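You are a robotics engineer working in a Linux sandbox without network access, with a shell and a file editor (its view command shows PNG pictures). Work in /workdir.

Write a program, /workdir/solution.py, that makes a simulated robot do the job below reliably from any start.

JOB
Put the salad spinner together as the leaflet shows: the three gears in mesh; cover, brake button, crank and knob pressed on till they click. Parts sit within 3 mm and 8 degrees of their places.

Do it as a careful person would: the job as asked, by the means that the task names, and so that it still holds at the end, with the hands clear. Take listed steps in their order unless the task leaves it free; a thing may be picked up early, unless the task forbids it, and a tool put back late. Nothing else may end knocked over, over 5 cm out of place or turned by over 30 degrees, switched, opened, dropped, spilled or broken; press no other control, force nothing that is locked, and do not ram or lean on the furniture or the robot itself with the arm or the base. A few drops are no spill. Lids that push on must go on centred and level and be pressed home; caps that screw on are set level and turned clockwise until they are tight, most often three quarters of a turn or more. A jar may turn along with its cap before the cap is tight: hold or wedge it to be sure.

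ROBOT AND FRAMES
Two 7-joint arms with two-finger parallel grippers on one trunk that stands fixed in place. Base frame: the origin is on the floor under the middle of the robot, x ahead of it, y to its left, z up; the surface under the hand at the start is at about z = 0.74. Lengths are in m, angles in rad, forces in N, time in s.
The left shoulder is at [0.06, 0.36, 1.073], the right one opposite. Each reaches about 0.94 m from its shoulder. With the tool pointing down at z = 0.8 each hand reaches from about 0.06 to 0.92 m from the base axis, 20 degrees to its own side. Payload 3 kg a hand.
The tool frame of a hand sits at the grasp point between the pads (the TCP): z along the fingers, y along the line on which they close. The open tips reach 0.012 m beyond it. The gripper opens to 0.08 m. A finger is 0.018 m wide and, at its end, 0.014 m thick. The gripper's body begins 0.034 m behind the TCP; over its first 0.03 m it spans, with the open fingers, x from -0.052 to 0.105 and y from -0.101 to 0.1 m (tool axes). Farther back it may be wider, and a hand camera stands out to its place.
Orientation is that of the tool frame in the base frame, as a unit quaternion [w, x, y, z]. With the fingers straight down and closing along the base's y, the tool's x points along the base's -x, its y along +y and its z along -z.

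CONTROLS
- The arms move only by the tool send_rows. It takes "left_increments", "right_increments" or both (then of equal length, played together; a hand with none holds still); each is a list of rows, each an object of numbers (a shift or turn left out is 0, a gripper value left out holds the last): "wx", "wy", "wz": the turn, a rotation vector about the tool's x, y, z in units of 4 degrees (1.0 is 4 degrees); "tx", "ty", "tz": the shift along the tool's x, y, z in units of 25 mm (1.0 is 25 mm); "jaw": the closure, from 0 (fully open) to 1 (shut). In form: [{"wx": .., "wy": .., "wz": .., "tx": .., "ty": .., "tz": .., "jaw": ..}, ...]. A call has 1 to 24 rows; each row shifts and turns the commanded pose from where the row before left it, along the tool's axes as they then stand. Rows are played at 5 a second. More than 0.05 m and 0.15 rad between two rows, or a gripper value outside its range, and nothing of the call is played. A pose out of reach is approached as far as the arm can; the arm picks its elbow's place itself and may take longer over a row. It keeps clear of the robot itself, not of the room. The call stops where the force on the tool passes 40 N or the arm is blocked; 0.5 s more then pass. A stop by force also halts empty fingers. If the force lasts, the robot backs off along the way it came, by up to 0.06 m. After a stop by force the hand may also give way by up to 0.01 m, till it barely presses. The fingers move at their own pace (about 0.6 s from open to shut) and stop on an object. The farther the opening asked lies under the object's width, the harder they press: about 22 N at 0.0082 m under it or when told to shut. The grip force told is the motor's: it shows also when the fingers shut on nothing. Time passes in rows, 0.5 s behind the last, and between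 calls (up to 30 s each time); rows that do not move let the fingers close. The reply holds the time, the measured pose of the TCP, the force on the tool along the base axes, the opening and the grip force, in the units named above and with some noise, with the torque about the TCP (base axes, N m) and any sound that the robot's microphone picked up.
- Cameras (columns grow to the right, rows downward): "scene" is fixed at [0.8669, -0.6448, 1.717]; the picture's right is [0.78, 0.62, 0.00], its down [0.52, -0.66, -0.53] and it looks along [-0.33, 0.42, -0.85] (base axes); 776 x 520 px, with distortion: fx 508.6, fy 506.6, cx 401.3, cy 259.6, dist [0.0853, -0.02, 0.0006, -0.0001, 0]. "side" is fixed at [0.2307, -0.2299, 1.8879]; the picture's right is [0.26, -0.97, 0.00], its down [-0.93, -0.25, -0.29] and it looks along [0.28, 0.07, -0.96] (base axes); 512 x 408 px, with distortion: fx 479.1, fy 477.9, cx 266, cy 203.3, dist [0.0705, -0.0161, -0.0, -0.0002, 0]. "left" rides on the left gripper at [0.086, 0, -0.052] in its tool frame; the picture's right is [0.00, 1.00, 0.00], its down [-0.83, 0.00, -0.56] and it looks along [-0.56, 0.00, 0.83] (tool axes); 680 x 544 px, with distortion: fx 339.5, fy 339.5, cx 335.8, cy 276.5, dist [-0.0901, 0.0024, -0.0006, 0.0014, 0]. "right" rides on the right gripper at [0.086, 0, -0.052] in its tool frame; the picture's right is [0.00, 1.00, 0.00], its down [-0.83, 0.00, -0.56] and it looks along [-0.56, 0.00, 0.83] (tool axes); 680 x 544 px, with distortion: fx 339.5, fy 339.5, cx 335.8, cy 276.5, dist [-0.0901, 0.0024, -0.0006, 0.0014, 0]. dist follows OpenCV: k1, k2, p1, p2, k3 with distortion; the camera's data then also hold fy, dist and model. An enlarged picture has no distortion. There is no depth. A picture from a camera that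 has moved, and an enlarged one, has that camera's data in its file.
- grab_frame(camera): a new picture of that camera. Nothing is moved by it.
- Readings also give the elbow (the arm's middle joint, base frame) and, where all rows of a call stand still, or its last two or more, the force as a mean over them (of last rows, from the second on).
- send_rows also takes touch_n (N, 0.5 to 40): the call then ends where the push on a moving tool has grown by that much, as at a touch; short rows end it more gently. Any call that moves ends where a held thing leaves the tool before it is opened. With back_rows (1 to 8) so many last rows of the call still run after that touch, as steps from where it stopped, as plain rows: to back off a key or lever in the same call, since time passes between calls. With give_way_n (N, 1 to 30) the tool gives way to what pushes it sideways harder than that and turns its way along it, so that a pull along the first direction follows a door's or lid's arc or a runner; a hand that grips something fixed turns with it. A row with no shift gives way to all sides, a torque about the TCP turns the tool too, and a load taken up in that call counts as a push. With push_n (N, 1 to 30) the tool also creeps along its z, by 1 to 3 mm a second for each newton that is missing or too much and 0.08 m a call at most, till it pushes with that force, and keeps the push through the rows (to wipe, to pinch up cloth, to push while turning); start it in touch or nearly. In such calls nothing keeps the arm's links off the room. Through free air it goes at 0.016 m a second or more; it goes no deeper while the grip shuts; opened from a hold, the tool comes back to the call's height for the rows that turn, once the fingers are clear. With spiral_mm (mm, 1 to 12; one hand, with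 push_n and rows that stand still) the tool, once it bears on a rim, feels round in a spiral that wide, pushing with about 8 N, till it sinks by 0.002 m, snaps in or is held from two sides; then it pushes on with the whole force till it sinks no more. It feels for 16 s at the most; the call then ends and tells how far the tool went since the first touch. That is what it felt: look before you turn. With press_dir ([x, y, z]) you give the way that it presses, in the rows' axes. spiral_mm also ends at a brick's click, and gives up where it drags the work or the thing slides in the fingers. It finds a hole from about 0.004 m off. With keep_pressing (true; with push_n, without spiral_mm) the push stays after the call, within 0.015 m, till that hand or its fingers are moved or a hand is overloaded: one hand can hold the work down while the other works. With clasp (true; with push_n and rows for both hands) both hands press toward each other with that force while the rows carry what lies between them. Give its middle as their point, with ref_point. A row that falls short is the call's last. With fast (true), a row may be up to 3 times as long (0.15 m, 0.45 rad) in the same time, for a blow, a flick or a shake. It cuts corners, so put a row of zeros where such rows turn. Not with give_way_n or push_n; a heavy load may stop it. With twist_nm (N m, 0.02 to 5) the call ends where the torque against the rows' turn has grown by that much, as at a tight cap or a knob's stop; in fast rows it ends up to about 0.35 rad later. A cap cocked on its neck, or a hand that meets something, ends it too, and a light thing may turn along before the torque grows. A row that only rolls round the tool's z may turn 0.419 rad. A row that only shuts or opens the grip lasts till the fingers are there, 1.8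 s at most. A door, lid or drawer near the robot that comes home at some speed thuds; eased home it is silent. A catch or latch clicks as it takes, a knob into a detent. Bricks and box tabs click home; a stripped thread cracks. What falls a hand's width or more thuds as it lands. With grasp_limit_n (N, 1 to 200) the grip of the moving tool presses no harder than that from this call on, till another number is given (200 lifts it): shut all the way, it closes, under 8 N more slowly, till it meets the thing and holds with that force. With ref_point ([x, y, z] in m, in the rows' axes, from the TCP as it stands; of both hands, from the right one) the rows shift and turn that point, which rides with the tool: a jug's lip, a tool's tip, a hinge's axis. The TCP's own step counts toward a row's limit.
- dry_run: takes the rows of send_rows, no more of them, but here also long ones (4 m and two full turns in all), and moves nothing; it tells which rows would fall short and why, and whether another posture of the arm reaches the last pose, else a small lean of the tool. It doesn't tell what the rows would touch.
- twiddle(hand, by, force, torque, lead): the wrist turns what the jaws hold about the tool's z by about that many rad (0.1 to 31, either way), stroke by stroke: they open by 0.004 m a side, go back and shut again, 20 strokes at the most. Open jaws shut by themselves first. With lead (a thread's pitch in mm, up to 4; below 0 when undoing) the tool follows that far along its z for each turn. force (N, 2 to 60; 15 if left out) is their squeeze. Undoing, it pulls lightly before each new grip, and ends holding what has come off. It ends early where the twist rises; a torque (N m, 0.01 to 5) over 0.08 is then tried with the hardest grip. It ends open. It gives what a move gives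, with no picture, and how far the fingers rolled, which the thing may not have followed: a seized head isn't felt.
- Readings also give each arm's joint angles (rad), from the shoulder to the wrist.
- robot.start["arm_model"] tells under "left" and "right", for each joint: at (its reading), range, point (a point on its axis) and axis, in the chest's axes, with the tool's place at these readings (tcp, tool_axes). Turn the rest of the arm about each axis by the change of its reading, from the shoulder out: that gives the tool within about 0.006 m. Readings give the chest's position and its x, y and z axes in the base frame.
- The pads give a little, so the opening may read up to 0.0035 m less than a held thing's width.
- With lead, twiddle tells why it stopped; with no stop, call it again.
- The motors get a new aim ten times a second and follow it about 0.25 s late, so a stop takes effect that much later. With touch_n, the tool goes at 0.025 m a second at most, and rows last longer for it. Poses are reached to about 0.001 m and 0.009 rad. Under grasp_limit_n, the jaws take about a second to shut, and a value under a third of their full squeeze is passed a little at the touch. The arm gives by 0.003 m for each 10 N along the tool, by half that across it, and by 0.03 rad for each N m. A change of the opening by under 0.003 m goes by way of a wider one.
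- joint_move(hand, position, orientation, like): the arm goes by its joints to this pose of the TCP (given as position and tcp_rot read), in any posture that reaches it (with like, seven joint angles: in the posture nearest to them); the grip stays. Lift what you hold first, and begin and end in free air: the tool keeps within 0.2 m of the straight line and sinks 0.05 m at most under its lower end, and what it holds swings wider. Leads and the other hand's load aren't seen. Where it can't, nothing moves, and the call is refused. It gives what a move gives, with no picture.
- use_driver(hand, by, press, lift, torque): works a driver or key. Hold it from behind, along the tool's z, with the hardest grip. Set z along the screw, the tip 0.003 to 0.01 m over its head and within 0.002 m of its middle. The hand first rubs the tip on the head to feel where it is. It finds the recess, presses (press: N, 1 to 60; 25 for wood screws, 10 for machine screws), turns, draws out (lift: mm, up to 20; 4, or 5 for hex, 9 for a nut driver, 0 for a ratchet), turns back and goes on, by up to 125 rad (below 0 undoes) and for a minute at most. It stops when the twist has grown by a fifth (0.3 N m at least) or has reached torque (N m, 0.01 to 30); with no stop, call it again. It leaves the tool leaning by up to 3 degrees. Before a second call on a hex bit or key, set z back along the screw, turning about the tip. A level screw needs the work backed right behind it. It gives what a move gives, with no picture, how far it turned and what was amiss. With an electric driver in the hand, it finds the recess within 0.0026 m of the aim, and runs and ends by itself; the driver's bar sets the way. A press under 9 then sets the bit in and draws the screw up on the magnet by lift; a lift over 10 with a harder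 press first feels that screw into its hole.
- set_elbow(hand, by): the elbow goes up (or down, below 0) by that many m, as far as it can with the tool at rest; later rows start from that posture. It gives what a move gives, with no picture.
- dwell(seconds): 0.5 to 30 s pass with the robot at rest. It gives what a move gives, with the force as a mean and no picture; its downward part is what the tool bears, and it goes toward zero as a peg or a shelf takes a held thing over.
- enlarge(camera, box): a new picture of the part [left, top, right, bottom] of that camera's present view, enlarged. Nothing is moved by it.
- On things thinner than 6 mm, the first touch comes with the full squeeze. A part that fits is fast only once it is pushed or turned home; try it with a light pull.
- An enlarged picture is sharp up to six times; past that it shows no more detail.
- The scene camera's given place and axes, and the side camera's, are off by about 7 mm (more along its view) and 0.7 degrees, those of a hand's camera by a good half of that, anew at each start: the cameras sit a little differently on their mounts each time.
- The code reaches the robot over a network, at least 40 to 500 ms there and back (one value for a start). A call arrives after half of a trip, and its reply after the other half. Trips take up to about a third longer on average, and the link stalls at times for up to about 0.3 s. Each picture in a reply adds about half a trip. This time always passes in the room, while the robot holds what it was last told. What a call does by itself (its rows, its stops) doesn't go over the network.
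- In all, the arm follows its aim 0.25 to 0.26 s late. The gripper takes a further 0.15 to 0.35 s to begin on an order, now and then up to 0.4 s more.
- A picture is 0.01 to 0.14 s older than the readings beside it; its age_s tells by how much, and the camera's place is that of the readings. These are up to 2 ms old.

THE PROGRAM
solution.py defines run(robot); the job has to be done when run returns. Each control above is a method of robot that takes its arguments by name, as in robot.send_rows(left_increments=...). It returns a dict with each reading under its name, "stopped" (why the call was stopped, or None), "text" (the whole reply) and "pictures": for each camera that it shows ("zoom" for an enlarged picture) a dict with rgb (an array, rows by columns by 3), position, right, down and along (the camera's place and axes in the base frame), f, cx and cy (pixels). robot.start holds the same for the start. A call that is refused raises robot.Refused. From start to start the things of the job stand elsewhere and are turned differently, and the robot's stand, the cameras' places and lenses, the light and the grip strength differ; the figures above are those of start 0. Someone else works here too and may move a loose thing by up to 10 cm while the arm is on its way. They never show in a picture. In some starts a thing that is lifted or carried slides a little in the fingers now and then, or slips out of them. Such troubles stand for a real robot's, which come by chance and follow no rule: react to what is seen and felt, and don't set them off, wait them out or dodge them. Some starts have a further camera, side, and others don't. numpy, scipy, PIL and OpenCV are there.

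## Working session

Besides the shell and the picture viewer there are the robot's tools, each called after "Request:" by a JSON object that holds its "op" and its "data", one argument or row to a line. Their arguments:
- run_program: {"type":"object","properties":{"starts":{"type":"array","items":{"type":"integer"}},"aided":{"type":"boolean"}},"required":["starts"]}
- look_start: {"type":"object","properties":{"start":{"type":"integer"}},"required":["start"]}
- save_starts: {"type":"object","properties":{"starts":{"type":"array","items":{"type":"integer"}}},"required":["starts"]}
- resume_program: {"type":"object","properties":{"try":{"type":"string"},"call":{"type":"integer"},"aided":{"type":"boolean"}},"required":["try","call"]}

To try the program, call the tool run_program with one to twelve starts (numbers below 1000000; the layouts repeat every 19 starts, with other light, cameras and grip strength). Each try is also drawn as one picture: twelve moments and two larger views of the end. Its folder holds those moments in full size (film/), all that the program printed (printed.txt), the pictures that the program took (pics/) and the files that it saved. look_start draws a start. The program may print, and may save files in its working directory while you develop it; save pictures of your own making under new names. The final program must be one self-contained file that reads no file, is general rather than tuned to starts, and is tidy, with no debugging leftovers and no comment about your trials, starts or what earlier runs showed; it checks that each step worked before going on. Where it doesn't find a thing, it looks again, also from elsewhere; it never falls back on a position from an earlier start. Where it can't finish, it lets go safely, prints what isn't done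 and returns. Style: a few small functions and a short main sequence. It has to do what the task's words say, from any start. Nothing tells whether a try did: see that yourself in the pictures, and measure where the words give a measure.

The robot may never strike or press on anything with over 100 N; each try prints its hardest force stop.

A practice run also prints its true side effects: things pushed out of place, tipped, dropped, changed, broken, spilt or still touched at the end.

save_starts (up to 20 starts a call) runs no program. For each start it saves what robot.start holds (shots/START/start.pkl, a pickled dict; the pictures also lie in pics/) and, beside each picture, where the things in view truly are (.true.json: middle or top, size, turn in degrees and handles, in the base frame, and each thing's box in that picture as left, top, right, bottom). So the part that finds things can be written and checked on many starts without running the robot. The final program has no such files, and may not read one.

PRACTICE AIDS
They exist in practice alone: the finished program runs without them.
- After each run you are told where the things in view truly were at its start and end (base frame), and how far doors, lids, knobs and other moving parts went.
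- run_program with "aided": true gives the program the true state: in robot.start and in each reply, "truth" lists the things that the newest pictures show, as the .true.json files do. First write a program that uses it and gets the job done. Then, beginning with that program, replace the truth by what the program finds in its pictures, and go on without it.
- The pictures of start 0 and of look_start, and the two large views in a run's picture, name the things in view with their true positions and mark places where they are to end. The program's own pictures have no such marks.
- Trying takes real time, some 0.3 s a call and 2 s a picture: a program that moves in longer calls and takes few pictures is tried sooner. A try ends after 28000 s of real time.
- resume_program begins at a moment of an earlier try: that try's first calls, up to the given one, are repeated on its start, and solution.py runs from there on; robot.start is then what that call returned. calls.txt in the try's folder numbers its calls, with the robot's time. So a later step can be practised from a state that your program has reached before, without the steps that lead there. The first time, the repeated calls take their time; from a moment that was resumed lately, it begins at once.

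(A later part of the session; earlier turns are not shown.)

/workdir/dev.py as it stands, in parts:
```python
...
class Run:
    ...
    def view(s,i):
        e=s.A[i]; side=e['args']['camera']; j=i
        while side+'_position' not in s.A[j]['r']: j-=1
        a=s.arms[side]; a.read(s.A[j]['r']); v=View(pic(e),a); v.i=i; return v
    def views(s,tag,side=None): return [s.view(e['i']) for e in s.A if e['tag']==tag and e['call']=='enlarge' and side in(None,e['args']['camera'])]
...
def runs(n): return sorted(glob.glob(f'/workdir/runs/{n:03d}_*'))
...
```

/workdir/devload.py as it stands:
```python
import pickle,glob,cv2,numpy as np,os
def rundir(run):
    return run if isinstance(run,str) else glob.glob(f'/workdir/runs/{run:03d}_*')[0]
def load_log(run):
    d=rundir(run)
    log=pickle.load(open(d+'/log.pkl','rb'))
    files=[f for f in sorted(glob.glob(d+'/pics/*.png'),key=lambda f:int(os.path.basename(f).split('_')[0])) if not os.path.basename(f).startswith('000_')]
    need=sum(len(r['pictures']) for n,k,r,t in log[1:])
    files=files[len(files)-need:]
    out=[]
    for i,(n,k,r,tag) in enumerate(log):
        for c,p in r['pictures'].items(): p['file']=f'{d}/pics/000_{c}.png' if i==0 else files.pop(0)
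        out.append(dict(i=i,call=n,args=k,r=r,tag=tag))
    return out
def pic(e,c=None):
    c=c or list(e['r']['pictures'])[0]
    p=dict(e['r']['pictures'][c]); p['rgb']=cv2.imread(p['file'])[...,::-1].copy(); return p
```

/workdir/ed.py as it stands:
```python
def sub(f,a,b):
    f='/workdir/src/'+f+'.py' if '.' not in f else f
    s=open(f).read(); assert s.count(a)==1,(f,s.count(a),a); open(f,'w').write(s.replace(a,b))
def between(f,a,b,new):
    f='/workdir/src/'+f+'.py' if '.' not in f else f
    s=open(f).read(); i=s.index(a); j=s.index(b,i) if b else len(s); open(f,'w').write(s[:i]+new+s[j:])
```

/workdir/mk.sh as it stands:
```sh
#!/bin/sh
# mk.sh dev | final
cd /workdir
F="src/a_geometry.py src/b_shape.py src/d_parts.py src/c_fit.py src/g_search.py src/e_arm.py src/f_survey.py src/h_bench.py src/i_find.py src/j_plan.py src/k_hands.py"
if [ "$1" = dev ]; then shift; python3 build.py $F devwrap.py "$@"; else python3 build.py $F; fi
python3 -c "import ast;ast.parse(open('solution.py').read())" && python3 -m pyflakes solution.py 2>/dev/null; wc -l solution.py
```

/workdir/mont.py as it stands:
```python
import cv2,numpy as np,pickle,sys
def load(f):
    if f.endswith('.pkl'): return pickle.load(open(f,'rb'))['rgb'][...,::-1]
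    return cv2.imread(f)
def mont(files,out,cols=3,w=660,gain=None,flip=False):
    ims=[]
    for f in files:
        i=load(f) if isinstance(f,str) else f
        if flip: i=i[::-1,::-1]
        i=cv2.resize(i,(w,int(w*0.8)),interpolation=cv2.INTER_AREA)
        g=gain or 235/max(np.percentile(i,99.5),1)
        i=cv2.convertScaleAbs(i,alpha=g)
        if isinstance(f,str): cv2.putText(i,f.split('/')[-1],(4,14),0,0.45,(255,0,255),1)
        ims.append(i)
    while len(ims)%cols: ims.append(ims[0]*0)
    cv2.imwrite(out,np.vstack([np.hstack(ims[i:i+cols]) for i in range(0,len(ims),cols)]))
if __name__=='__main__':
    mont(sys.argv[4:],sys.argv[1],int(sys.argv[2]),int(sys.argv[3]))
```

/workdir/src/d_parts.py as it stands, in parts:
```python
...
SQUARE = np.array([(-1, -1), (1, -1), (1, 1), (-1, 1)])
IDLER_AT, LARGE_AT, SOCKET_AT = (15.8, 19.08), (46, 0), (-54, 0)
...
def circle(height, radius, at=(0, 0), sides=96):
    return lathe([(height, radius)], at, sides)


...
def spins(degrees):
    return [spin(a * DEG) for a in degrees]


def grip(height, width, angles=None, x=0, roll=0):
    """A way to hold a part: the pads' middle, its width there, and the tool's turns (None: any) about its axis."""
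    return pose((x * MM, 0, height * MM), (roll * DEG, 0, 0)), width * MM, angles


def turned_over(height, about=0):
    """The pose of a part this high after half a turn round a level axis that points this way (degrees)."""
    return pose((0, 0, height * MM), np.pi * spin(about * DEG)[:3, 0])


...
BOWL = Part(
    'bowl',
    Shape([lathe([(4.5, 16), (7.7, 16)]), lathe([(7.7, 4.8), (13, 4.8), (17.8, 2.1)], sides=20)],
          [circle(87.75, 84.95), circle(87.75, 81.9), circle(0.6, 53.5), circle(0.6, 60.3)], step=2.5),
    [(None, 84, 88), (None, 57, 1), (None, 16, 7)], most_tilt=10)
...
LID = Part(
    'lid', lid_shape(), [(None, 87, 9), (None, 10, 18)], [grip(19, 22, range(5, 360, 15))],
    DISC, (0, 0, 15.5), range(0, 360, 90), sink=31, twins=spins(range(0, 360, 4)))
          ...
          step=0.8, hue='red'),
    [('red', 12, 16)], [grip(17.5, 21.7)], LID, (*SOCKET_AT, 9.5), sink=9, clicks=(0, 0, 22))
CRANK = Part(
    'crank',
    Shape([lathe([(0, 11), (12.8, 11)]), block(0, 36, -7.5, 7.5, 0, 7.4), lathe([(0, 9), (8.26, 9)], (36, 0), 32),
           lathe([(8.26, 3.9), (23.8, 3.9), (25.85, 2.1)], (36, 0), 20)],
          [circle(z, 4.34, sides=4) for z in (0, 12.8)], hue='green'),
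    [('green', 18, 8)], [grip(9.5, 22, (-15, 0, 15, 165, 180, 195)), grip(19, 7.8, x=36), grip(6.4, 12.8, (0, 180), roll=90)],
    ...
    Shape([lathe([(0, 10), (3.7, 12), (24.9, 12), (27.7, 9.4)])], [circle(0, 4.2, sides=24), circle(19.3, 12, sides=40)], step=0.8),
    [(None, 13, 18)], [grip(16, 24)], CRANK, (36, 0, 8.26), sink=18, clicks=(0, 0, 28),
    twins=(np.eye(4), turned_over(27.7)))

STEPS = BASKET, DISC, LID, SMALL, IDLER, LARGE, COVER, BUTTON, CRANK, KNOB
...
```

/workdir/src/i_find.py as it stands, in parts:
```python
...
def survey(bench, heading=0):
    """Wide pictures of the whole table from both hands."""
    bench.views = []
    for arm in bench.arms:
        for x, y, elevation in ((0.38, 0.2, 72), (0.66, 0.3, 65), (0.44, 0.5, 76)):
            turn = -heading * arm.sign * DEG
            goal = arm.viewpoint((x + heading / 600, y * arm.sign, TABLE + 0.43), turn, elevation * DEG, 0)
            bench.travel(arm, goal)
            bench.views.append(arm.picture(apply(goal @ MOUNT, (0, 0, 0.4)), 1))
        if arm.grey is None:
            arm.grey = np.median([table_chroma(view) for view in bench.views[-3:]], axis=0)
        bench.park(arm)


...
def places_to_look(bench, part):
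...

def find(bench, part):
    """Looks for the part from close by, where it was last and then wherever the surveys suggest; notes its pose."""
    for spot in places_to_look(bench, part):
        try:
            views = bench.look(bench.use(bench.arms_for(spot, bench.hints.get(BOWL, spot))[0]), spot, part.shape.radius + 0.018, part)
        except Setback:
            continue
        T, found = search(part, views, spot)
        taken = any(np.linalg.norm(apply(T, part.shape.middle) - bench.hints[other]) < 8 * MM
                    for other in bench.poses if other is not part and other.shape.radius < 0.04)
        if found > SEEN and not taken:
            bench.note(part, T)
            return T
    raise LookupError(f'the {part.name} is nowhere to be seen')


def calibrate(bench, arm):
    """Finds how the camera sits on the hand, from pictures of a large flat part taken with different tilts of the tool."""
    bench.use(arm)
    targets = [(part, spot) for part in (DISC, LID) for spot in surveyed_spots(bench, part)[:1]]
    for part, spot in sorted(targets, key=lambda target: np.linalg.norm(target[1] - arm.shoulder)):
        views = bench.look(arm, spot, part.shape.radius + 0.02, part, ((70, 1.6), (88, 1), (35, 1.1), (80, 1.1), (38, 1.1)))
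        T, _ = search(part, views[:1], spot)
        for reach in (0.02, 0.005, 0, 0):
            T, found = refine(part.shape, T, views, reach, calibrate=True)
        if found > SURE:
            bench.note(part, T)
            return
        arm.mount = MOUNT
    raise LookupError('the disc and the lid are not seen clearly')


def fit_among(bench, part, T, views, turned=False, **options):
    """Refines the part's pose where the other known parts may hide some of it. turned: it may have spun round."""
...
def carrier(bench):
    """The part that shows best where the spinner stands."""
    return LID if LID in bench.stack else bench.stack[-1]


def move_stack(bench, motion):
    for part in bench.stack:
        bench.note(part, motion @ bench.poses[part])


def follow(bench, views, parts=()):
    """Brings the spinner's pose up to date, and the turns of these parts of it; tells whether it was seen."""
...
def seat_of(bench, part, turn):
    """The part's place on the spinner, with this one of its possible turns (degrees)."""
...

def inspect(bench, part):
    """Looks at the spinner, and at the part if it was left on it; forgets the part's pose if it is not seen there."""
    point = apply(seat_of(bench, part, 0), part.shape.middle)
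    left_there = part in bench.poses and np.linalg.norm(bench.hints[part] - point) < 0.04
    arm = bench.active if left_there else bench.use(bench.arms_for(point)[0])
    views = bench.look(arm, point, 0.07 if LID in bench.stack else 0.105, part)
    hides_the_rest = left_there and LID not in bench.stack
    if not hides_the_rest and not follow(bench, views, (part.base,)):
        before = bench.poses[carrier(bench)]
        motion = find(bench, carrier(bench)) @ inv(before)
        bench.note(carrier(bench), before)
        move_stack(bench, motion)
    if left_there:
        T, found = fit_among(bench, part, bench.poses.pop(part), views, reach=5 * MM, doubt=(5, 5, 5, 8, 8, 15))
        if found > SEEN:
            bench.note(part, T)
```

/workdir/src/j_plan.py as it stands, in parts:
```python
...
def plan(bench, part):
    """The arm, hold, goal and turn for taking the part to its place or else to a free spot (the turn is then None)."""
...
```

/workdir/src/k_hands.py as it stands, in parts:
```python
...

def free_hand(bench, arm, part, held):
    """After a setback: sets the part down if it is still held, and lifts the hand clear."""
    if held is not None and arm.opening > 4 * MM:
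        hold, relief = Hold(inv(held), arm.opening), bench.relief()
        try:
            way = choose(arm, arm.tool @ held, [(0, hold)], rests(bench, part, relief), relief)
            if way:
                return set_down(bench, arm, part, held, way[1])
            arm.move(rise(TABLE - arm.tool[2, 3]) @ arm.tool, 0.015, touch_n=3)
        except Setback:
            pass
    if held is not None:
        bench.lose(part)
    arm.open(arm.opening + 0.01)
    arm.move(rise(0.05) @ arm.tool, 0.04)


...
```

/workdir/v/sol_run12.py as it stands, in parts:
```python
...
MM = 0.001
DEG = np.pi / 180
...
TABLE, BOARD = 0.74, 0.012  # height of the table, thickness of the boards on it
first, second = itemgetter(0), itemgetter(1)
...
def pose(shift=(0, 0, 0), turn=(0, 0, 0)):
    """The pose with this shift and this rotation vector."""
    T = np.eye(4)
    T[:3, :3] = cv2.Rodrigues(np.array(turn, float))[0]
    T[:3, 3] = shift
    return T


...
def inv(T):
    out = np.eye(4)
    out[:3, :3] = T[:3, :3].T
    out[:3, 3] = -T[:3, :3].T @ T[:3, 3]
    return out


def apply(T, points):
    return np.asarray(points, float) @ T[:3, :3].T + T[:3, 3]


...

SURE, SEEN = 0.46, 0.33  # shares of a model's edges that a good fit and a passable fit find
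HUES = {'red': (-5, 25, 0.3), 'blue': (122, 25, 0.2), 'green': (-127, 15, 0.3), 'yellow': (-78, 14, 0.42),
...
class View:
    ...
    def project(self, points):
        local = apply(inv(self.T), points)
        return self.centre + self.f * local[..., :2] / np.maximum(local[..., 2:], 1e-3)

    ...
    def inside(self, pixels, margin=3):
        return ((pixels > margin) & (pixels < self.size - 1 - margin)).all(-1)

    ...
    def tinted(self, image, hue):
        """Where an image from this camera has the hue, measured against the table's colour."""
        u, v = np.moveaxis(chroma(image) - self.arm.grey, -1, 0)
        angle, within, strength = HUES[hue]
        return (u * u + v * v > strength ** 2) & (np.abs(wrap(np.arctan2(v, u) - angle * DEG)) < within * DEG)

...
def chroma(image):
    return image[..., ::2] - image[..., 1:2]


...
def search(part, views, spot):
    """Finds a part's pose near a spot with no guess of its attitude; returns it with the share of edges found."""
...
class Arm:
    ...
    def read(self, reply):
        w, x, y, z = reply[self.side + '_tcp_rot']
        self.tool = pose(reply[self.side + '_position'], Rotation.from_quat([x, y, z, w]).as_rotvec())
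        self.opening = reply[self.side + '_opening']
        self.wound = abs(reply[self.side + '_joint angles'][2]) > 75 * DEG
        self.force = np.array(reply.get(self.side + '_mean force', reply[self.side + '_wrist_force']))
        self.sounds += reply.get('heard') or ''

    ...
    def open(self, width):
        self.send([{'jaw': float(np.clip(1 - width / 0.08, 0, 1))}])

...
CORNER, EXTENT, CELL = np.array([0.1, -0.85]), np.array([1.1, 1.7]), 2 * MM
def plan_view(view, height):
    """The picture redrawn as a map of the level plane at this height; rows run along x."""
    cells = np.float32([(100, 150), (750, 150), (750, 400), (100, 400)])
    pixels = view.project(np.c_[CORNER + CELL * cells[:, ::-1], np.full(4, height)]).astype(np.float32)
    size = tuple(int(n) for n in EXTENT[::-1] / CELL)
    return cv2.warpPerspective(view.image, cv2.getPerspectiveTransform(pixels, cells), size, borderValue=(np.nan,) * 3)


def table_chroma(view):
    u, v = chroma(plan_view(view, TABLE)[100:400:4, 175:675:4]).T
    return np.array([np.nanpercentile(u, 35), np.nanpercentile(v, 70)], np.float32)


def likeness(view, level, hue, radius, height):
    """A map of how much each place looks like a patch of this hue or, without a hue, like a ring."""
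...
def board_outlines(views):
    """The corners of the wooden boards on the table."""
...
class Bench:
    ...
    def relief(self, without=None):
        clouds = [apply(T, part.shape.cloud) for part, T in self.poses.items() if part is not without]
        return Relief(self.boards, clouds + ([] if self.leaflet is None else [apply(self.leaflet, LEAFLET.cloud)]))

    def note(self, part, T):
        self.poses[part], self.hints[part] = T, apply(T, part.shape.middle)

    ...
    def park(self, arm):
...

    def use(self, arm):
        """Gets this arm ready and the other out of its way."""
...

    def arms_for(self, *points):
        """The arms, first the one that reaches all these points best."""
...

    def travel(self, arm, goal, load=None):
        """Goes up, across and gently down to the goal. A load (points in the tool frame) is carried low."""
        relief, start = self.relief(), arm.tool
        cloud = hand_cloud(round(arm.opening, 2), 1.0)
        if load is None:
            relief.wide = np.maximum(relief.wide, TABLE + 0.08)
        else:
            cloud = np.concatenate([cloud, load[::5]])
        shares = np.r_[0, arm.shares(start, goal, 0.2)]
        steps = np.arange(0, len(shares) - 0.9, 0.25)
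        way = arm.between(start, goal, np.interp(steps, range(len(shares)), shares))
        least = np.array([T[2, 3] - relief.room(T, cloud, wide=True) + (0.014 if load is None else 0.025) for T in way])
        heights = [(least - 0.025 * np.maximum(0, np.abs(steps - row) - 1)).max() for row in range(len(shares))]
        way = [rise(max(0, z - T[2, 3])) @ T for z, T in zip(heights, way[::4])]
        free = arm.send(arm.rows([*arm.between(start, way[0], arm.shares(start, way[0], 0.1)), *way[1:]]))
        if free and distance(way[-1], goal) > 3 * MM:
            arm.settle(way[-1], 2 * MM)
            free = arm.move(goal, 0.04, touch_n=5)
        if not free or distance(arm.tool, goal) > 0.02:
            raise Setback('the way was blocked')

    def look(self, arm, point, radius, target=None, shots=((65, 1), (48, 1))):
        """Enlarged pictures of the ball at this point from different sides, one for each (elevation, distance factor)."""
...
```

```bash
cd /workdir && cp -r src v/src_ctx3 && python3 - <<'E'
from ed import *
between('f_survey','def board_outlines','def printed_points','''def board_outlines(views):
    """The corners of the wooden boards on the table."""
    plans = [plan_view(view, TABLE + BOARD) for view in views]
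    wood = np.float32(sum(view.tinted(plan, 'wood') - 0.5 * np.isfinite(plan[..., 0]) for view, plan in zip(views, plans)) > 0)
    turns, half = spins(range(-20, 21)), np.array([0.131, 0.168])
    around = CELL * np.moveaxis(np.mgrid[-120:121, -120:121], 0, -1)
    scores = []
    for turn in turns:
        beyond = (np.abs(around @ turn[:2, :2]) - half).max(-1)
        band = np.where(np.abs(beyond) < 0.02, -np.sign(beyond), 0)
        scores.append(cv2.filter2D(wood, -1, band / (band > 0).sum()))
    best, which = np.max(scores, axis=0), np.argmax(scores, axis=0)
    return [CORNER + CELL * np.array(at) + (SQUARE * half) @ turns[which[at]][:2, :2].T for at in peaks(best, 0.4, 0.25)]


''')
between('f_survey','def likely_spots','def board_outlines','''def peaks(scores, least, apart):
    """The cells of a map's highest peaks, highest first, so many metres apart."""
    while scores.max() > least:
        i, j = np.unravel_index(scores.argmax(), scores.shape)
        yield i, j
        cv2.circle(scores, (int(j), int(i)), int(apart / CELL), 0, -1)


def likely_spots(part, views, levels):
    """Where the part's middle may be, likeliest first. levels: heights that it may lie at, each with a map of weights."""
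    maps = []
    for level, weight in levels:
        each = np.sort([sum(likeness(view, level, *mark) for mark in part.marks) for view in views], axis=0)
        maps.append(each[-3:].mean(0) * weight)
    best, which = np.max(maps, axis=0), np.argmax(maps, axis=0)
    return [np.array([*CORNER + CELL * np.array(at), levels[which[at]][0] + part.shape.middle[2]])
            for at in itertools.islice(peaks(best, 0.08, part.shape.radius + 0.01), 5)]


''')
E
cat > t30.py <<'E'
exec(open('dev.py').read())
pk=peaks
def peaks(s,l,a):
    o=s.copy(); r=list(pk(s,l,a)); print('   ',[round(float(o[x]),2) for x in r],'rest %.2f'%s.max(),end=' '); return r
for d in runs(12)+runs(13)+runs(10):
    R=Run(d); vs=R.views('survey')[:6]
    for k,a in R.arms.items(): a.grey=np.median([table_chroma(v) for v in vs if v.arm is a],axis=0)
    tr=[t for e in R.A[:20] for t in e['r'].get('truth',[]) if 'board' in t['name']]
    t0=time.time(); bs=board_outlines(vs); out=''
    for b in bs:
        c=b.mean(0); t=min(tr,key=lambda t:np.linalg.norm(t['centre'][:2]-c)); e=b[1]-b[0]
        out+=' err %s yaw %.0f'%(np.round((c-t['centre'][:2])*1000),np.arctan2(e[1],e[0])/DEG-t['yaw']-90)
    print(d[-11:],out,'%.1fs'%(time.time()-t0),flush=True)
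E
python3 t30.py 2>&1 | tail -30
```

```text
    [0.84, 0.73, 0.44] rest 0.36 012_start13  err [-0.  3.] yaw 0 err [ 0. -5.] yaw 0 err [-376. -181.] yaw -1 1.0s
    [0.88, 0.67] rest 0.29 012_start14  err [0. 1.] yaw 0 err [ 2. -1.] yaw 0 0.9s
    [0.76, 0.65] rest 0.30 012_start15  err [-2. -1.] yaw 0 err [-4. -3.] yaw 0 0.9s
    [0.64, 0.64, 0.42] rest 0.33 012_start16  err [-2. -1.] yaw 0 err [-4.  1.] yaw 0 err [-360.  119.] yaw 3 0.8s
    [0.71, 0.64] rest 0.33 012_start17  err [0. 3.] yaw 0 err [ 2. -5.] yaw 0 0.9s
    [0.79, 0.54] rest 0.37 012_start19  err [-3. -2.] yaw 0 err [0. 3.] yaw 1 0.9s
    [0.7, 0.66] rest 0.37 012_start20  err [-2. -3.] yaw 0 err [-2. -1.] yaw 0 1.0s
    [0.65, 0.59] rest 0.39 012_start28  err [-10.   1.] yaw 0 err [-2. -1.] yaw 0 0.9s
    [0.85, 0.79] rest 0.31 012_start29  err [-4. -1.] yaw 0 err [-2.  3.] yaw 0 0.9s
    [0.77, 0.68] rest 0.37 /012_start4  err [ 0. -3.] yaw 0 err [ 0. -5.] yaw 0 0.9s
    [0.75, 0.67] rest 0.31 /012_start5  err [-5. -2.] yaw 1 err [ 2. -5.] yaw 0 0.8s
    [0.76, 0.66] rest 0.30 /012_start7  err [-4.  3.] yaw 0 err [-4.  1.] yaw 0 0.9s
    [0.75, 0.58] rest 0.31 /013_start0  err [1. 2.] yaw 1 err [ 0. -5.] yaw 1 0.8s
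    [0.68, 0.68] rest 0.30 /013_start1  err [ 4. -1.] yaw 0 err [-2. -1.] yaw 0 0.9s
    [0.84, 0.73, 0.44] rest 0.35 013_start13  err [-0.  1.] yaw 0 err [ 0. -5.] yaw 0 err [-376. -177.] yaw -1 0.9s
    [0.76, 0.65] rest 0.39 013_start15  err [-2. -1.] yaw 0 err [-6. -3.] yaw 0 0.9s
    [0.72, 0.72] rest 0.31 /013_start3  err [-1. -2.] yaw 0 err [-4. -3.] yaw 0 0.9s
    [0.78, 0.7] rest 0.39 /013_start4  err [ 2. -3.] yaw 0 err [-2. -5.] yaw 0 0.9s
    [0.67, 0.56] rest 0.32 /013_start6  err [-5. -2.] yaw 0 err [-2. -5.] yaw 0 0.8s
    [0.76, 0.66] rest 0.30 /013_start7  err [-4.  3.] yaw 0 err [-6.  3.] yaw 0 0.8s
    [0.82, 0.8] rest 0.33 010_start10  err [-6. -1.] yaw 0 err [-4.  1.] yaw 0 0.9s
    [0.78, 0.66, 0.41] rest 0.39 010_start11  err [-4.  1.] yaw 0 err [-7. -2.] yaw 0 err [-362.  207.] yaw -1 0.9s
    [0.79, 0.59] rest 0.34 010_start12  err [ 2. -9.] yaw 0 err [6. 4.] yaw -1 0.9s
    [0.87, 0.67] rest 0.29 010_start14  err [0. 1.] yaw 0 err [ 2. -1.] yaw 0 0.8s
    [0.76, 0.71] rest 0.34 010_start18  err [-2.  3.] yaw 0 err [ 2. -4.] yaw -1 1.0s
    [0.77, 0.73] rest 0.38 /010_start2  err [ 2. -1.] yaw 0 err [ 0. -3.] yaw 0 0.9s
    [0.69, 0.55] rest 0.39 /010_start8  err [-2. -1.] yaw 0 err [-4.  1.] yaw 0 0.9s
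    [0.72, 0.62, 0.45] rest 0.33 /010_start9  err [-4.  5.] yaw 0 err [-2. -7.] yaw 0 err [-362.  -43.] yaw 1 0.9s
```

```bash
cd /workdir && python3 - <<'E'
from ed import *
sub('f_survey',"band = np.where(np.abs(beyond) < 0.02, -np.sign(beyond), 0)","band = np.select([beyond < -0.02, beyond < 0, beyond < 0.004, beyond < 0.024], [0, 1, -1, -3], 0)")
sub('f_survey',"peaks(best, 0.4, 0.25)","peaks(best, 0.3, 0.25)")
E
python3 t30.py 2>&1 | tail -30 | cut -c1-120
```

```text
    [0.84, 0.72] rest 0.16 012_start13  err [-0.  3.] yaw 0 err [ 0. -5.] yaw 0 0.9s
    [0.84, 0.65] rest 0.10 012_start14  err [0. 1.] yaw 0 err [ 2. -1.] yaw 0 0.9s
    [0.74, 0.64] rest 0.10 012_start15  err [-2. -1.] yaw -1 err [-4. -1.] yaw 1 1.0s
    [0.64, 0.64] rest 0.02 012_start16  err [-2. -1.] yaw 0 err [-2.  1.] yaw 0 0.9s
    [0.7, 0.64] rest 0.04 012_start17  err [0. 3.] yaw 0 err [ 2. -3.] yaw 0 0.9s
    [0.79, 0.54] rest 0.06 012_start19  err [-3. -2.] yaw 0 err [0. 3.] yaw 1 0.9s
    [0.68, 0.66] rest 0.20 012_start20  err [-2. -3.] yaw 0 err [-2. -1.] yaw 0 0.9s
    [0.65, 0.59] rest 0.17 012_start28  err [-10.   1.] yaw 0 err [-2. -3.] yaw -1 0.9s
    [0.83, 0.76] rest 0.05 012_start29  err [-4. -1.] yaw 0 err [-2.  3.] yaw 0 0.9s
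    [0.75, 0.68] rest 0.17 /012_start4  err [ 2. -3.] yaw 1 err [ 0. -5.] yaw 0 0.8s
    [0.74, 0.66] rest 0.22 /012_start5  err [-3. -2.] yaw 0 err [ 2. -5.] yaw -1 0.9s
    [0.74, 0.66] rest 0.13 /012_start7  err [-4.  3.] yaw 0 err [-4.  1.] yaw 0 0.8s
    [0.74, 0.57] rest 0.10 /013_start0  err [1. 2.] yaw 1 err [ 0. -5.] yaw 0 0.9s
    [0.66, 0.64] rest 0.04 /013_start1  err [ 0. -1.] yaw -1 err [ 4. -3.] yaw 0 0.8s
    [0.83, 0.72] rest 0.15 013_start13  err [-0.  1.] yaw 0 err [ 0. -5.] yaw 0 0.9s
    [0.74, 0.64] rest 0.10 013_start15  err [-2. -1.] yaw 0 err [-4. -1.] yaw 1 0.8s
    [0.71, 0.71] rest 0.17 /013_start3  err [-4. -3.] yaw 0 err [-1. -2.] yaw 1 0.9s
    [0.76, 0.69] rest 0.14 /013_start4  err [ 2. -3.] yaw 1 err [-2. -5.] yaw 0 0.8s
    [0.67, 0.53] rest 0.04 /013_start6  err [-5. -2.] yaw 0 err [-0. -5.] yaw -1 0.8s
    [0.73, 0.66] rest 0.17 /013_start7  err [-4.  3.] yaw 0 err [-6.  3.] yaw 0 0.8s
    [0.82, 0.77] rest 0.04 010_start10  err [-6. -1.] yaw 0 err [-4.  1.] yaw 0 0.9s
    [0.75, 0.65] rest 0.09 010_start11  err [-4.  1.] yaw 0 err [-7. -2.] yaw 0 0.9s
    [0.73, 0.59] rest 0.03 010_start12  err [ 2. -5.] yaw 0 err [6. 4.] yaw -1 0.9s
    [0.83, 0.66] rest 0.09 010_start14  err [0. 1.] yaw 0 err [ 2. -1.] yaw 0 0.8s
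    [0.76, 0.71] rest 0.07 010_start18  err [-2.  3.] yaw 0 err [ 2. -4.] yaw -1 0.9s
    [0.75, 0.73] rest 0.19 /010_start2  err [ 2. -1.] yaw 0 err [ 0. -3.] yaw 0 0.9s
    [0.68, 0.53] rest 0.01 /010_start8  err [-2. -1.] yaw 0 err [-4.  3.] yaw 0 0.9s
    [0.72, 0.61] rest 0.04 /010_start9  err [-4.  5.] yaw 0 err [-2. -5.] yaw 1 0.9s
```

```bash
cd /workdir && sed -i 's/peaks(best, 0.3, 0.25)/peaks(best, 0.36, 0.25)/' src/f_survey.py && python3 - <<'E'
import re,glob,collections,numpy as np
good=collections.defaultdict(list); bad=collections.defaultdict(list)
for f in glob.glob('runs/01[023]_*/trace.txt'):
    for l in open(f):
        m=re.search(r'search ([a-z ]+) [lr] \[.*tilt ([\d.]+) q ([\d.]+) .*\| err \[(.*?)\] true tilt (\d+)',l)
        if m:
            e=np.linalg.norm([float(x) for x in m[4].split()])
            (good if e<12 else bad)[m[1]].append(float(m[3]))
for k in good: print(k,len(good[k]),'true low',sorted(good[k])[:7],'median',np.median(good[k]),'| wrong',len(bad[k]),sorted(bad[k])[-6:])
E
grep -c "search knob" runs/012_*/trace.txt | tr '\n' ' '
```

```text
disc 33 true low [0.73, 0.77, 0.78, 0.79, 0.8, 0.81, 0.83] median 0.88 | wrong 1 [0.86]
lid 30 true low [0.67, 0.69, 0.69, 0.69, 0.69, 0.69, 0.7] median 0.72 | wrong 0 []
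bowl 30 true low [0.25, 0.34, 0.44, 0.45, 0.47, 0.47, 0.47] median 0.51 | wrong 0 []
basket 33 true low [0.46, 0.52, 0.53, 0.54, 0.56, 0.57, 0.58] median 0.61 | wrong 10 [0.12, 0.12, 0.12, 0.13, 0.13, 0.14]
large gear 36 true low [0.45, 0.46, 0.47, 0.48, 0.49, 0.5, 0.51] median 0.555 | wrong 1 [0.4]
idler gear 38 true low [0.43, 0.46, 0.47, 0.52, 0.52, 0.56, 0.56] median 0.625 | wrong 1 [0.14]
brake button 45 true low [0.6, 0.61, 0.61, 0.62, 0.62, 0.64, 0.65] median 0.71 | wrong 13 [0.22, 0.22, 0.23, 0.23, 0.24, 0.26]
small gear 38 true low [0.47, 0.48, 0.51, 0.52, 0.58, 0.58, 0.6] median 0.66 | wrong 8 [0.16, 0.17, 0.17, 0.21, 0.3, 0.3]
cover 40 true low [0.44, 0.44, 0.45, 0.45, 0.45, 0.46, 0.46] median 0.52 | wrong 1 [0.23]
crank 41 true low [0.57, 0.61, 0.62, 0.65, 0.67, 0.68, 0.68] median 0.75 | wrong 1 [0.24]
knob 49 true low [0.46, 0.47, 0.5, 0.5, 0.5, 0.51, 0.51] median 0.63 | wrong 35 [0.3, 0.31, 0.32, 0.33, 0.35, 0.38]
runs/012_start13/trace.txt:1 runs/012_start14/trace.txt:1 runs/012_start15/trace.txt:1 runs/012_start16/trace.txt:1 runs/012_start17/trace.txt:1 runs/012_start19/trace.txt:1 runs/012_start20/trace.txt:3 runs/012_start28/trace.txt:1 runs/012_start29/trace.txt:4 runs/012_start4/trace.txt:1 runs/012_start5/trace.txt:1 runs/012_start7/trace.txt:1 
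```

```bash
cd /workdir && grep -H "search bowl" runs/01[023]_*/trace.txt | grep -E "q 0\.(2|3|4[0-5])" | sed -E 's/ +/ /g' | cut -c1-170; grep -H "search large" runs/01[023]_*/trace.txt | grep -E "q 0\.4[0-3]" | sed -E 's/ +/ /g' | cut -c1-170;  grep -H "search disc" runs/01[023]_*/trace.txt | grep -E "q 0\.86" | sed -E 's/ +/ /g' | cut -c1-170; grep -H "search knob" runs/012_start{20,29}/trace.txt | sed -E 's/ +/ /g' | cut -c1-170
```

```text
runs/010_start11/trace.txt: 326 #169 search bowl r [687.3 -48.8 743.8] yaw 0.2 tilt 0.5 q 0.25 1s | err [-1.9 -3.4 4. ] true tilt 0 yaw -90
runs/010_start11/trace.txt: 366 #189 search bowl r [688.8 -44.8 741.4] yaw 0.6 tilt 0.1 q 0.34 1s | err [-0.3 0.1 1.5] true tilt 0 yaw -90
runs/012_start19/trace.txt: 98 #53 search bowl r [596.2 -98.3 740. ] yaw -0.4 tilt 0.3 q 0.45 1s | err [0.1 0.4 0.2] true tilt 0 yaw -89
runs/013_start4/trace.txt: 93 #52 search bowl r [639.7 -95.2 741.2] yaw -1.5 tilt 0.1 q 0.44 1s | err [ 0.7 -0.3 1.3] true tilt 0 yaw -90
runs/012_start5/trace.txt: 131 #67 search large gear r [395.8 35. 749.8] yaw -68.2 tilt 177.4 q 0.40 34s | err [ -0.3 -0.9 -30.3] true tilt 0 yaw 135
runs/010_start12/trace.txt: 47 #30 search disc l [506.1 247.3 764. ] yaw 76.7 tilt 0.3 q 0.86 0s | err [ 1. -1.6 11.9] true tilt 0 yaw -104
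runs/010_start18/trace.txt: 50 #30 search disc l [575.8 90.9 757.2] yaw -0.1 tilt 0.6 q 0.86 0s | err [-0.1 -3.9 5.1] true tilt 0 yaw -91
runs/012_start20/trace.txt: 222 #107 search knob r [ 424.6 -238.7 751.8] yaw 1.3 tilt 89.9 q 0.58 3s | err [-0.1 0.4 -0.2] true tilt 90 yaw -99
runs/012_start20/trace.txt: 909 #471 search knob r [ 412.3 -240.8 751.9] yaw -14.9 tilt 90.1 q 0.47 6s | err [-0.3 0.4 -0.1] true tilt 90 yaw -2
runs/012_start20/trace.txt: 977 #500 search knob r [ 408.5 -236.4 739.6] yaw 1.9 tilt 0.1 q 0.60 0s | err [-0.5 0.6 -0.5] true tilt 0 yaw -95
runs/012_start29/trace.txt: 235 #108 search knob r [651. 5.8 736.6] yaw 163.4 tilt 43.7 q 0.31 8s | err [173.9 372.9 -5.4] true tilt 90 yaw -89
runs/012_start29/trace.txt: 258 #115 search knob l [630.3 5.7 738.3] yaw 161.1 tilt 51.6 q 0.27 10s | err [172.6 372.3 -5.1] true tilt 90 yaw -89
runs/012_start29/trace.txt: 281 #122 search knob r [ 481.4 -370.2 752.1] yaw -177.5 tilt 89.6 q 0.61 4s | err [-0.4 -0.4 0.2] true tilt 90 yaw -89
runs/012_start29/trace.txt: 893 #469 search knob r [ 460.6 -227.5 740.6] yaw -5.2 tilt 0.6 q 0.63 0s | err [-0.3 -0.4 0.4] true tilt 0 yaw 47
```

```bash
cd /workdir && cat > t31.py <<'E'
exec(open('dev.py').read())
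crops=[]
for d in runs(12)+runs(10)+runs(13):
    R=Run(d); vs=R.views('survey')[:6]
    for k,a in R.arms.items(): a.grey=np.median([table_chroma(v) for v in vs if v.arm is a],axis=0)
    t=R.truth['spinner knob']; c=np.array(t['centre']); row=[]
    for v in vs:
        u=v.project(c)
        if v.inside(u,30):
            x,y=np.int32(u); p=v.image[y-4:y+5,x-4:x+5].reshape(-1,3); m=p[np.argsort(p.sum(1))[-30:]].mean(0)
            tab=np.nanpercentile(plan_view(v,TABLE)[100:400:4,175:675:4,1],70)
            row.append((np.round(chroma(m)-v.arm.grey,2).tolist(),round(float(m[1]-tab),2))); im=v.rgb[y-30:y+30,x-30:x+30,::-1]
    crops.append(cv2.resize(im,None,fx=2,fy=2))
    print(d[-11:],t['tilt'],'z %.0f'%(1000*c[2]),np.round(np.mean([r[0] for r in row],0),2),np.round(np.mean([r[1] for r in row]),2),len(row))
cv2.imwrite('v/a.png',np.vstack([np.hstack(crops[:14]),np.hstack(crops[14:28])]))
E
python3 t31.py 2>&1 | tail -30 | cut -c1-120
```

```text
012_start13 0 z 766 [0.01 0.  ] 0.06 4
012_start14 0 z 754 [-0.    0.03] 0.16 2
012_start15 0 z 766 [-0.    0.04] 0.15 2
012_start16 0 z 766 [-0.01  0.03] 0.19 3
012_start17 0 z 754 [-0.01  0.03] 0.19 3
012_start19 0 z 766 [-0.01  0.05] 0.24 3
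012_start20 90 z 752 [-0.02  0.04] 0.17 3
012_start28 0 z 754 [-0.02  0.06] 0.29 3
012_start29 90 z 752 [-0.02  0.06] 0.29 2
/012_start4 0 z 766 [-0.05  0.05] 0.28 3
/012_start5 0 z 766 [-0.02  0.04] 0.15 3
/012_start7 0 z 766 [-0.02  0.05] 0.26 3
010_start10 90 z 752 [-0.02  0.05] 0.29 2
010_start11 0 z 754 [-0.01  0.05] 0.24 3
010_start12 0 z 766 [0.   0.01] 0.06 2
010_start14 0 z 754 [-0.    0.03] 0.16 2
010_start18 0 z 754 [-0.    0.03] 0.1 2
/010_start2 0 z 766 [-0.01  0.05] 0.22 2
/010_start8 0 z 766 [0.02 0.02] -0.0 3
/010_start9 0 z 754 [-0.03  0.04] 0.11 3
/013_start0 0 z 766 [-0.01  0.05] 0.25 3
/013_start1 90 z 752 [-0.01  0.03] 0.11 3
013_start13 0 z 766 [0.02 0.  ] 0.06 4
013_start15 0 z 766 [-0.    0.03] 0.14 2
/013_start3 0 z 754 [ 0.02 -0.  ] -0.07 2
/013_start4 0 z 766 [-0.05  0.05] 0.28 3
/013_start6 0 z 766 [-0.02  0.04] 0.19 4
/013_start7 0 z 766 [-0.02  0.05] 0.25 3
```

View /workdir/v/a.png

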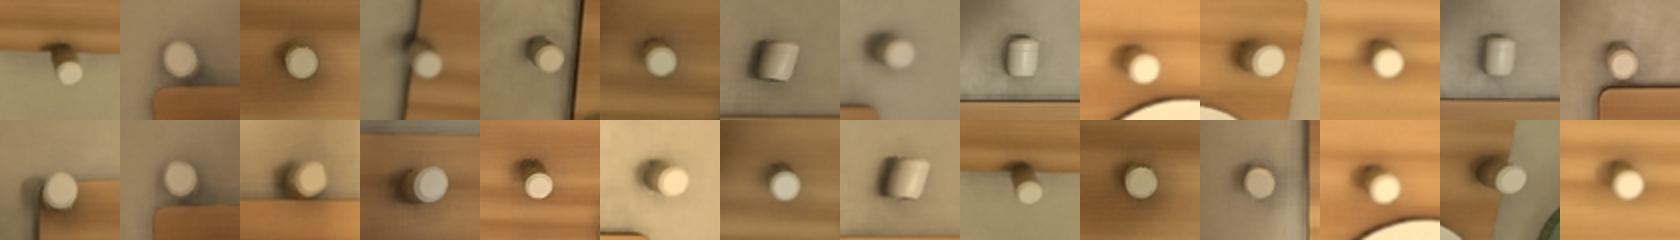

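```bash
cd /workdir && python3 - <<'E'
from ed import *
sub('i_find',"""    for arm in bench.arms:
        for x, y, elevation in""","""    for arm in map(bench.use, bench.arms):
        for x, y, elevation in""")
sub('i_find',"""            arm.grey = np.median([table_chroma(view) for view in bench.views[-3:]], axis=0)
        bench.park(arm)
""","""            arm.grey = np.median([table_chroma(view) for view in bench.views[-3:]], axis=0)
""")
sub('c_fit',"SURE, SEEN = 0.46, 0.33  # shares of a model's edges that a good fit and a passable fit find",
 "SURE, FAIR, SEEN = 0.46, 0.42, 0.33  # shares of a model's edges that a good, a fair and a passable fit find")
between('i_find','def find(','def calibrate','''def find(bench, part):
    """Looks for the part from close by, where it was last and then wherever the surveys suggest; notes its pose."""
    best, most = None, SEEN
    for spot in places_to_look(bench, part):
        try:
            arm = bench.use(bench.arms_for(spot, bench.hints.get(BOWL, spot))[0])
            T, found = search(part, bench.look(arm, spot, part.shape.radius + 0.018, part), spot)
        except Setback:
            continue
        taken = any(np.linalg.norm(apply(T, part.shape.middle) - bench.hints[other]) < 8 * MM
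                    for other in bench.poses if other is not part and other.shape.radius < 0.04)
        if found > most and not taken:
            best, most = T, found
        if most > FAIR:
            break
    if best is None:
        raise LookupError(f'the {part.name} is nowhere to be seen')
    bench.note(part, best)
    return best


''')
between('i_find','def inspect(',None,'''def confirm(bench, part, views):
    """Tells whether the part is seen where it was left; forgets its pose if not."""
    T, found = fit_among(bench, part, bench.poses.pop(part), views, reach=5 * MM, doubt=(5, 5, 5, 8, 8, 15))
    if found > SEEN:
        bench.note(part, T)
    return found > SEEN


def inspect(bench, part):
    """Looks at the spinner, and at the part if it was left on it."""
    point = apply(seat_of(bench, part, 0), part.shape.middle)
    left_there = part in bench.poses and np.linalg.norm(bench.hints[part] - point) < 0.04
    arm = bench.active if left_there else bench.use(bench.arms_for(point)[0])
    views = bench.look(arm, point, 0.07 if LID in bench.stack else 0.105, part)
    if left_there and LID not in bench.stack and confirm(bench, part, views):
        return  # it hides the rest
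    if not follow(bench, views, (part.base,)):
        before = bench.poses[carrier(bench)]
        motion = find(bench, carrier(bench)) @ inv(before)
        bench.note(carrier(bench), before)
        move_stack(bench, motion)
    if left_there and part in bench.poses:
        confirm(bench, part, views)
''')
sub('d_parts',"""[grip(17.5, 21.7)], LID, (*SOCKET_AT, 9.5), sink=9, clicks=(0, 0, 22))""","""[grip(17.5, 21.7), grip(11, 22, (0, 180), roll=90)], LID, (*SOCKET_AT, 9.5),
    sink=9, clicks=(0, 0, 22), twins=(np.eye(4), turned_over(30.46)))""")
sub('d_parts',"""[grip(16, 24)], CRANK, (36, 0, 8.26), sink=18, clicks=(0, 0, 28),
    twins""","""[grip(16, 24), grip(13.85, 27.7, (0, 180), roll=90)], CRANK, (36, 0, 8.26),
    sink=18, clicks=(0, 0, 28), twins""")
sub('h_bench',"""        if load is None:
            relief.wide = np.maximum(relief.wide, TABLE + 0.08)
        else:
""","""        relief.wide = np.maximum(relief.wide, TABLE + (0.08 if load is None else 0.035))
        if load is not None:
""")
sub('k_hands',"""def free_hand(bench, arm, part, held):""","""def free_hand(bench, arm, part, held, width):""")
sub('k_hands',"""    arm.open(arm.opening + 0.01)
""","""    if arm.opening < width + 4 * MM:
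        arm.open(width + 8 * MM)
""")
sub('k_hands',"free_hand(bench, arm, part, held)\n        raise","free_hand(bench, arm, part, held, hold.width)\n        raise")
sub('k_hands',"""                find(bench, part)
        for part in STEPS:""","""                find(bench, part)
        find(bench, BOWL)
        for part in STEPS:""")
E
tail -c 300 src/i_find.py; cat build.py; ./mk.sh dev; python3 fake.py 1 14 2>&1 | tail -4
```

```text
not follow(bench, views, (part.base,)):
        before = bench.poses[carrier(bench)]
        motion = find(bench, carrier(bench)) @ inv(before)
        bench.note(carrier(bench), before)
        move_stack(bench, motion)
    if left_there and part in bench.poses:
        confirm(bench, part, views)
import sys,glob
# usage: build.py files...  (concatenates into solution.py)
open('/workdir/solution.py','w').write(''.join(open('/workdir/'+f).read() for f in sys.argv[1:]).rstrip()+'\n')
1478 solution.py
1: bas:l0/0 dis:l0/0 lid:r0/0 sma:l0/0 idl:l0/0 lar:l0/0 cov:r0/0 bra:r0/0 cra:l0/0 kno:r0/0 162 s 21
14: bas:l0/-0 dis:r0/0 lid:r0/0 sma:r0/0 idl:r0/0 lar:r0/0 cov:r0/0 bra:r10/4 cra:r0/0 kno:r0/0 143 s 21
```

```bash
cd /workdir && cat > build.py <<'E'
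import sys
# usage: build.py files...  (concatenates into solution.py)
open('/workdir/solution.py','w').write('\n\n\n'.join(open('/workdir/'+f).read().strip('\n') for f in sys.argv[1:])+'\n')
E
awk 'length>120{print FILENAME":"FNR": "length}' src/*.py | awk -F: '{c[$1]++} END{for(k in c)print k,c[k]}'; python3 -c "import pycodestyle" ; python3 -c "import pyflakes"; python3 -c "import black"
```

```text
src/e_arm.py 5
src/d_parts.py 8
src/c_fit.py 1
src/h_bench.py 3
src/j_plan.py 5
src/k_hands.py 1
src/f_survey.py 3
src/i_find.py 3Traceback (most recent call last):
  File "<string>", line 1, in <module>
    import pycodestyle
ModuleNotFoundError: No module named 'pycodestyle'
Traceback (most recent call last):
  File "<string>", line 1, in <module>
    import pyflakes
ModuleNotFoundError: No module named 'pyflakes'
Traceback (most recent call last):
  File "<string>", line 1, in <module>
    import black
ModuleNotFoundError: No module named 'black'
```

```bash
cd /workdir && awk 'length>120{print FILENAME":"FNR": "$0}' src/*.py
```

```text
src/c_fit.py:131:     window = cv2.warpAffine(view.field(cell, shape.hue), np.c_[np.eye(2), steps - low], tuple(int(n) for n in size + 2 * steps))
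src/d_parts.py:71:     Shape([lathe([(0, 16.1), (2.5, 16.1)]), lathe([(9, 10.9), (57.5, 10.9)]), lathe([(57.5, 7.9), (64.2, 7.9), (67.8, 5.8)], sides=6)],
src/d_parts.py:72:           [circle(64, 74.05), circle(64, 71.62), circle(13.5, 65.9), *(circle(2.75, r, sides=32) for r in (25.7, 28.1, 37.6, 40, 50.6, 53))], step=2.5),
src/d_parts.py:84:     'small gear', Shape(toothed(10, 14.37), [circle(0, 5.2, sides=4), circle(9, 3.96, sides=4)] * 2, step=0.8, hue='red'),
src/d_parts.py:85:     [('red', 12, 7)], [grip(z, 25, np.arange(14.37, 360, 36)) for z in (9.5, -0.5)], LID, (0, 0, 20), (0, 180), (DISC, 1, 90),
src/d_parts.py:89:     'idler gear', Shape(toothed(12, 5.37), [circle(0, 5.1, sides=24), circle(9, 3.8, sides=24)] * 2, step=0.8, hue='blue'),
src/d_parts.py:96:     [('yellow', 23, 10)], [grip(20, 12.9), grip(4.5, 47.2)], LID, (*LARGE_AT, 20), range(0, 360, 90), (IDLER, -12 / 20, 18),
src/d_parts.py:115:     [('green', 18, 8)], [grip(9.5, 22, (-15, 0, 15, 165, 180, 195)), grip(19, 7.8, x=36), grip(6.4, 12.8, (0, 180), roll=90)],
src/d_parts.py:120:     Shape([lathe([(0, 10), (3.7, 12), (24.9, 12), (27.7, 9.4)])], [circle(0, 4.2, sides=24), circle(19.3, 12, sides=40)], step=0.8),
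src/e_arm.py:20:         outlines = [SQUARE * ((x1 - x0) / 2 + 3 * spare, y + 3 * spare) + ((x0 + x1) / 2, 0) for x0, x1, y, _ in sections]
src/e_arm.py:76:         return max(0, (stretch - 0.62) / 0.06, (0.32 - stretch) / 0.06, -bend / (12 * DEG)) ** 2 + (twist / (110 * DEG)) ** 4
src/e_arm.py:86:         return [dict(zip(('tx', 'ty', 'tz', 'wx', 'wy', 'wz'), map(float, [*S[:3, 3] / 0.025, *turn_of(S) / (4 * DEG)])))
src/e_arm.py:122:             self.read(self.robot.joint_move(hand=self.side, position=self.tool[:3, 3].tolist(), orientation=[w, x, y, z],
src/e_arm.py:138:         middle = np.clip([self.lens['cx'] + f * x / depth, self.lens['cy'] + f * y / depth], half, (width, height) - half)
src/f_survey.py:43:     """Where the part's middle may be, likeliest first. levels: heights that it may lie at, each with a map of weights."""
src/f_survey.py:56:     wood = np.float32(sum(view.tinted(plan, 'wood') - 0.5 * np.isfinite(plan[..., 0]) for view, plan in zip(views, plans)) > 0)
src/f_survey.py:65:     return [CORNER + CELL * np.array(at) + (SQUARE * half) @ turns[which[at]][:2, :2].T for at in peaks(best, 0.36, 0.25)]
src/h_bench.py:90:         """Enlarged pictures of the ball at this point from different sides, one for each (elevation, distance factor)."""
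src/h_bench.py:100:             hidden = relief.room(np.eye(4), point + np.outer(np.linspace(0.6 * radius, 0.2, 80), unit(eye - point)), wide=True) < 0
src/h_bench.py:106:                         arm.viewpoint(point, heading * DEG, (elevation + steeper) * DEG, max(0.21, 2.3 * radius) * factor * farther))
src/i_find.py:63:     """Finds how the camera sits on the hand, from pictures of a large flat part taken with different tilts of the tool."""
src/i_find.py:67:         views = bench.look(arm, spot, part.shape.radius + 0.02, part, ((70, 1.6), (88, 1), (35, 1.1), (80, 1.1), (38, 1.1)))
src/i_find.py:129:     return np.linalg.norm(shift[:2]) < (2.5 if LID in bench.stack else 4) and abs(shift[2]) < 2.5 and tilt_of(T) < 6 * DEG
src/j_plan.py:21:         for turn, lean in itertools.product(spins(level + np.arange(0, 360, step) if angles is None else angles), range(-180, 180, 5)):
src/j_plan.py:29:                     cost += 1.5 * sum(distance(M, T @ tool) < 0.01 and angle_of(inv(M) @ T @ tool) < 20 * DEG for M in bench.mishaps)
src/j_plan.py:49:     """Level, empty places among the parts: if that can be, near this one, clear of tall things and within both arms' reach."""
src/j_plan.py:79:         places.append((rank / 2 + min([4] + [arm.strain(T @ tool) + squeeze(relief, T @ tool, width) for arm, tool in wanted]), T))
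src/j_plan.py:102:             cost += squeeze(relief, T @ hold.tool, hold.width + 3 * MM) + abs(arm.heading(T @ hold.tool) - arm.heading(start @ hold.tool)) / 3
src/k_hands.py:45:     return arm.rows([pose(point + reach * np.array([np.sin(a), np.sin(2 * a), 0]), (0, 0, angle * np.sin(a + a))) @ pose(-point) @ arm.tool
```

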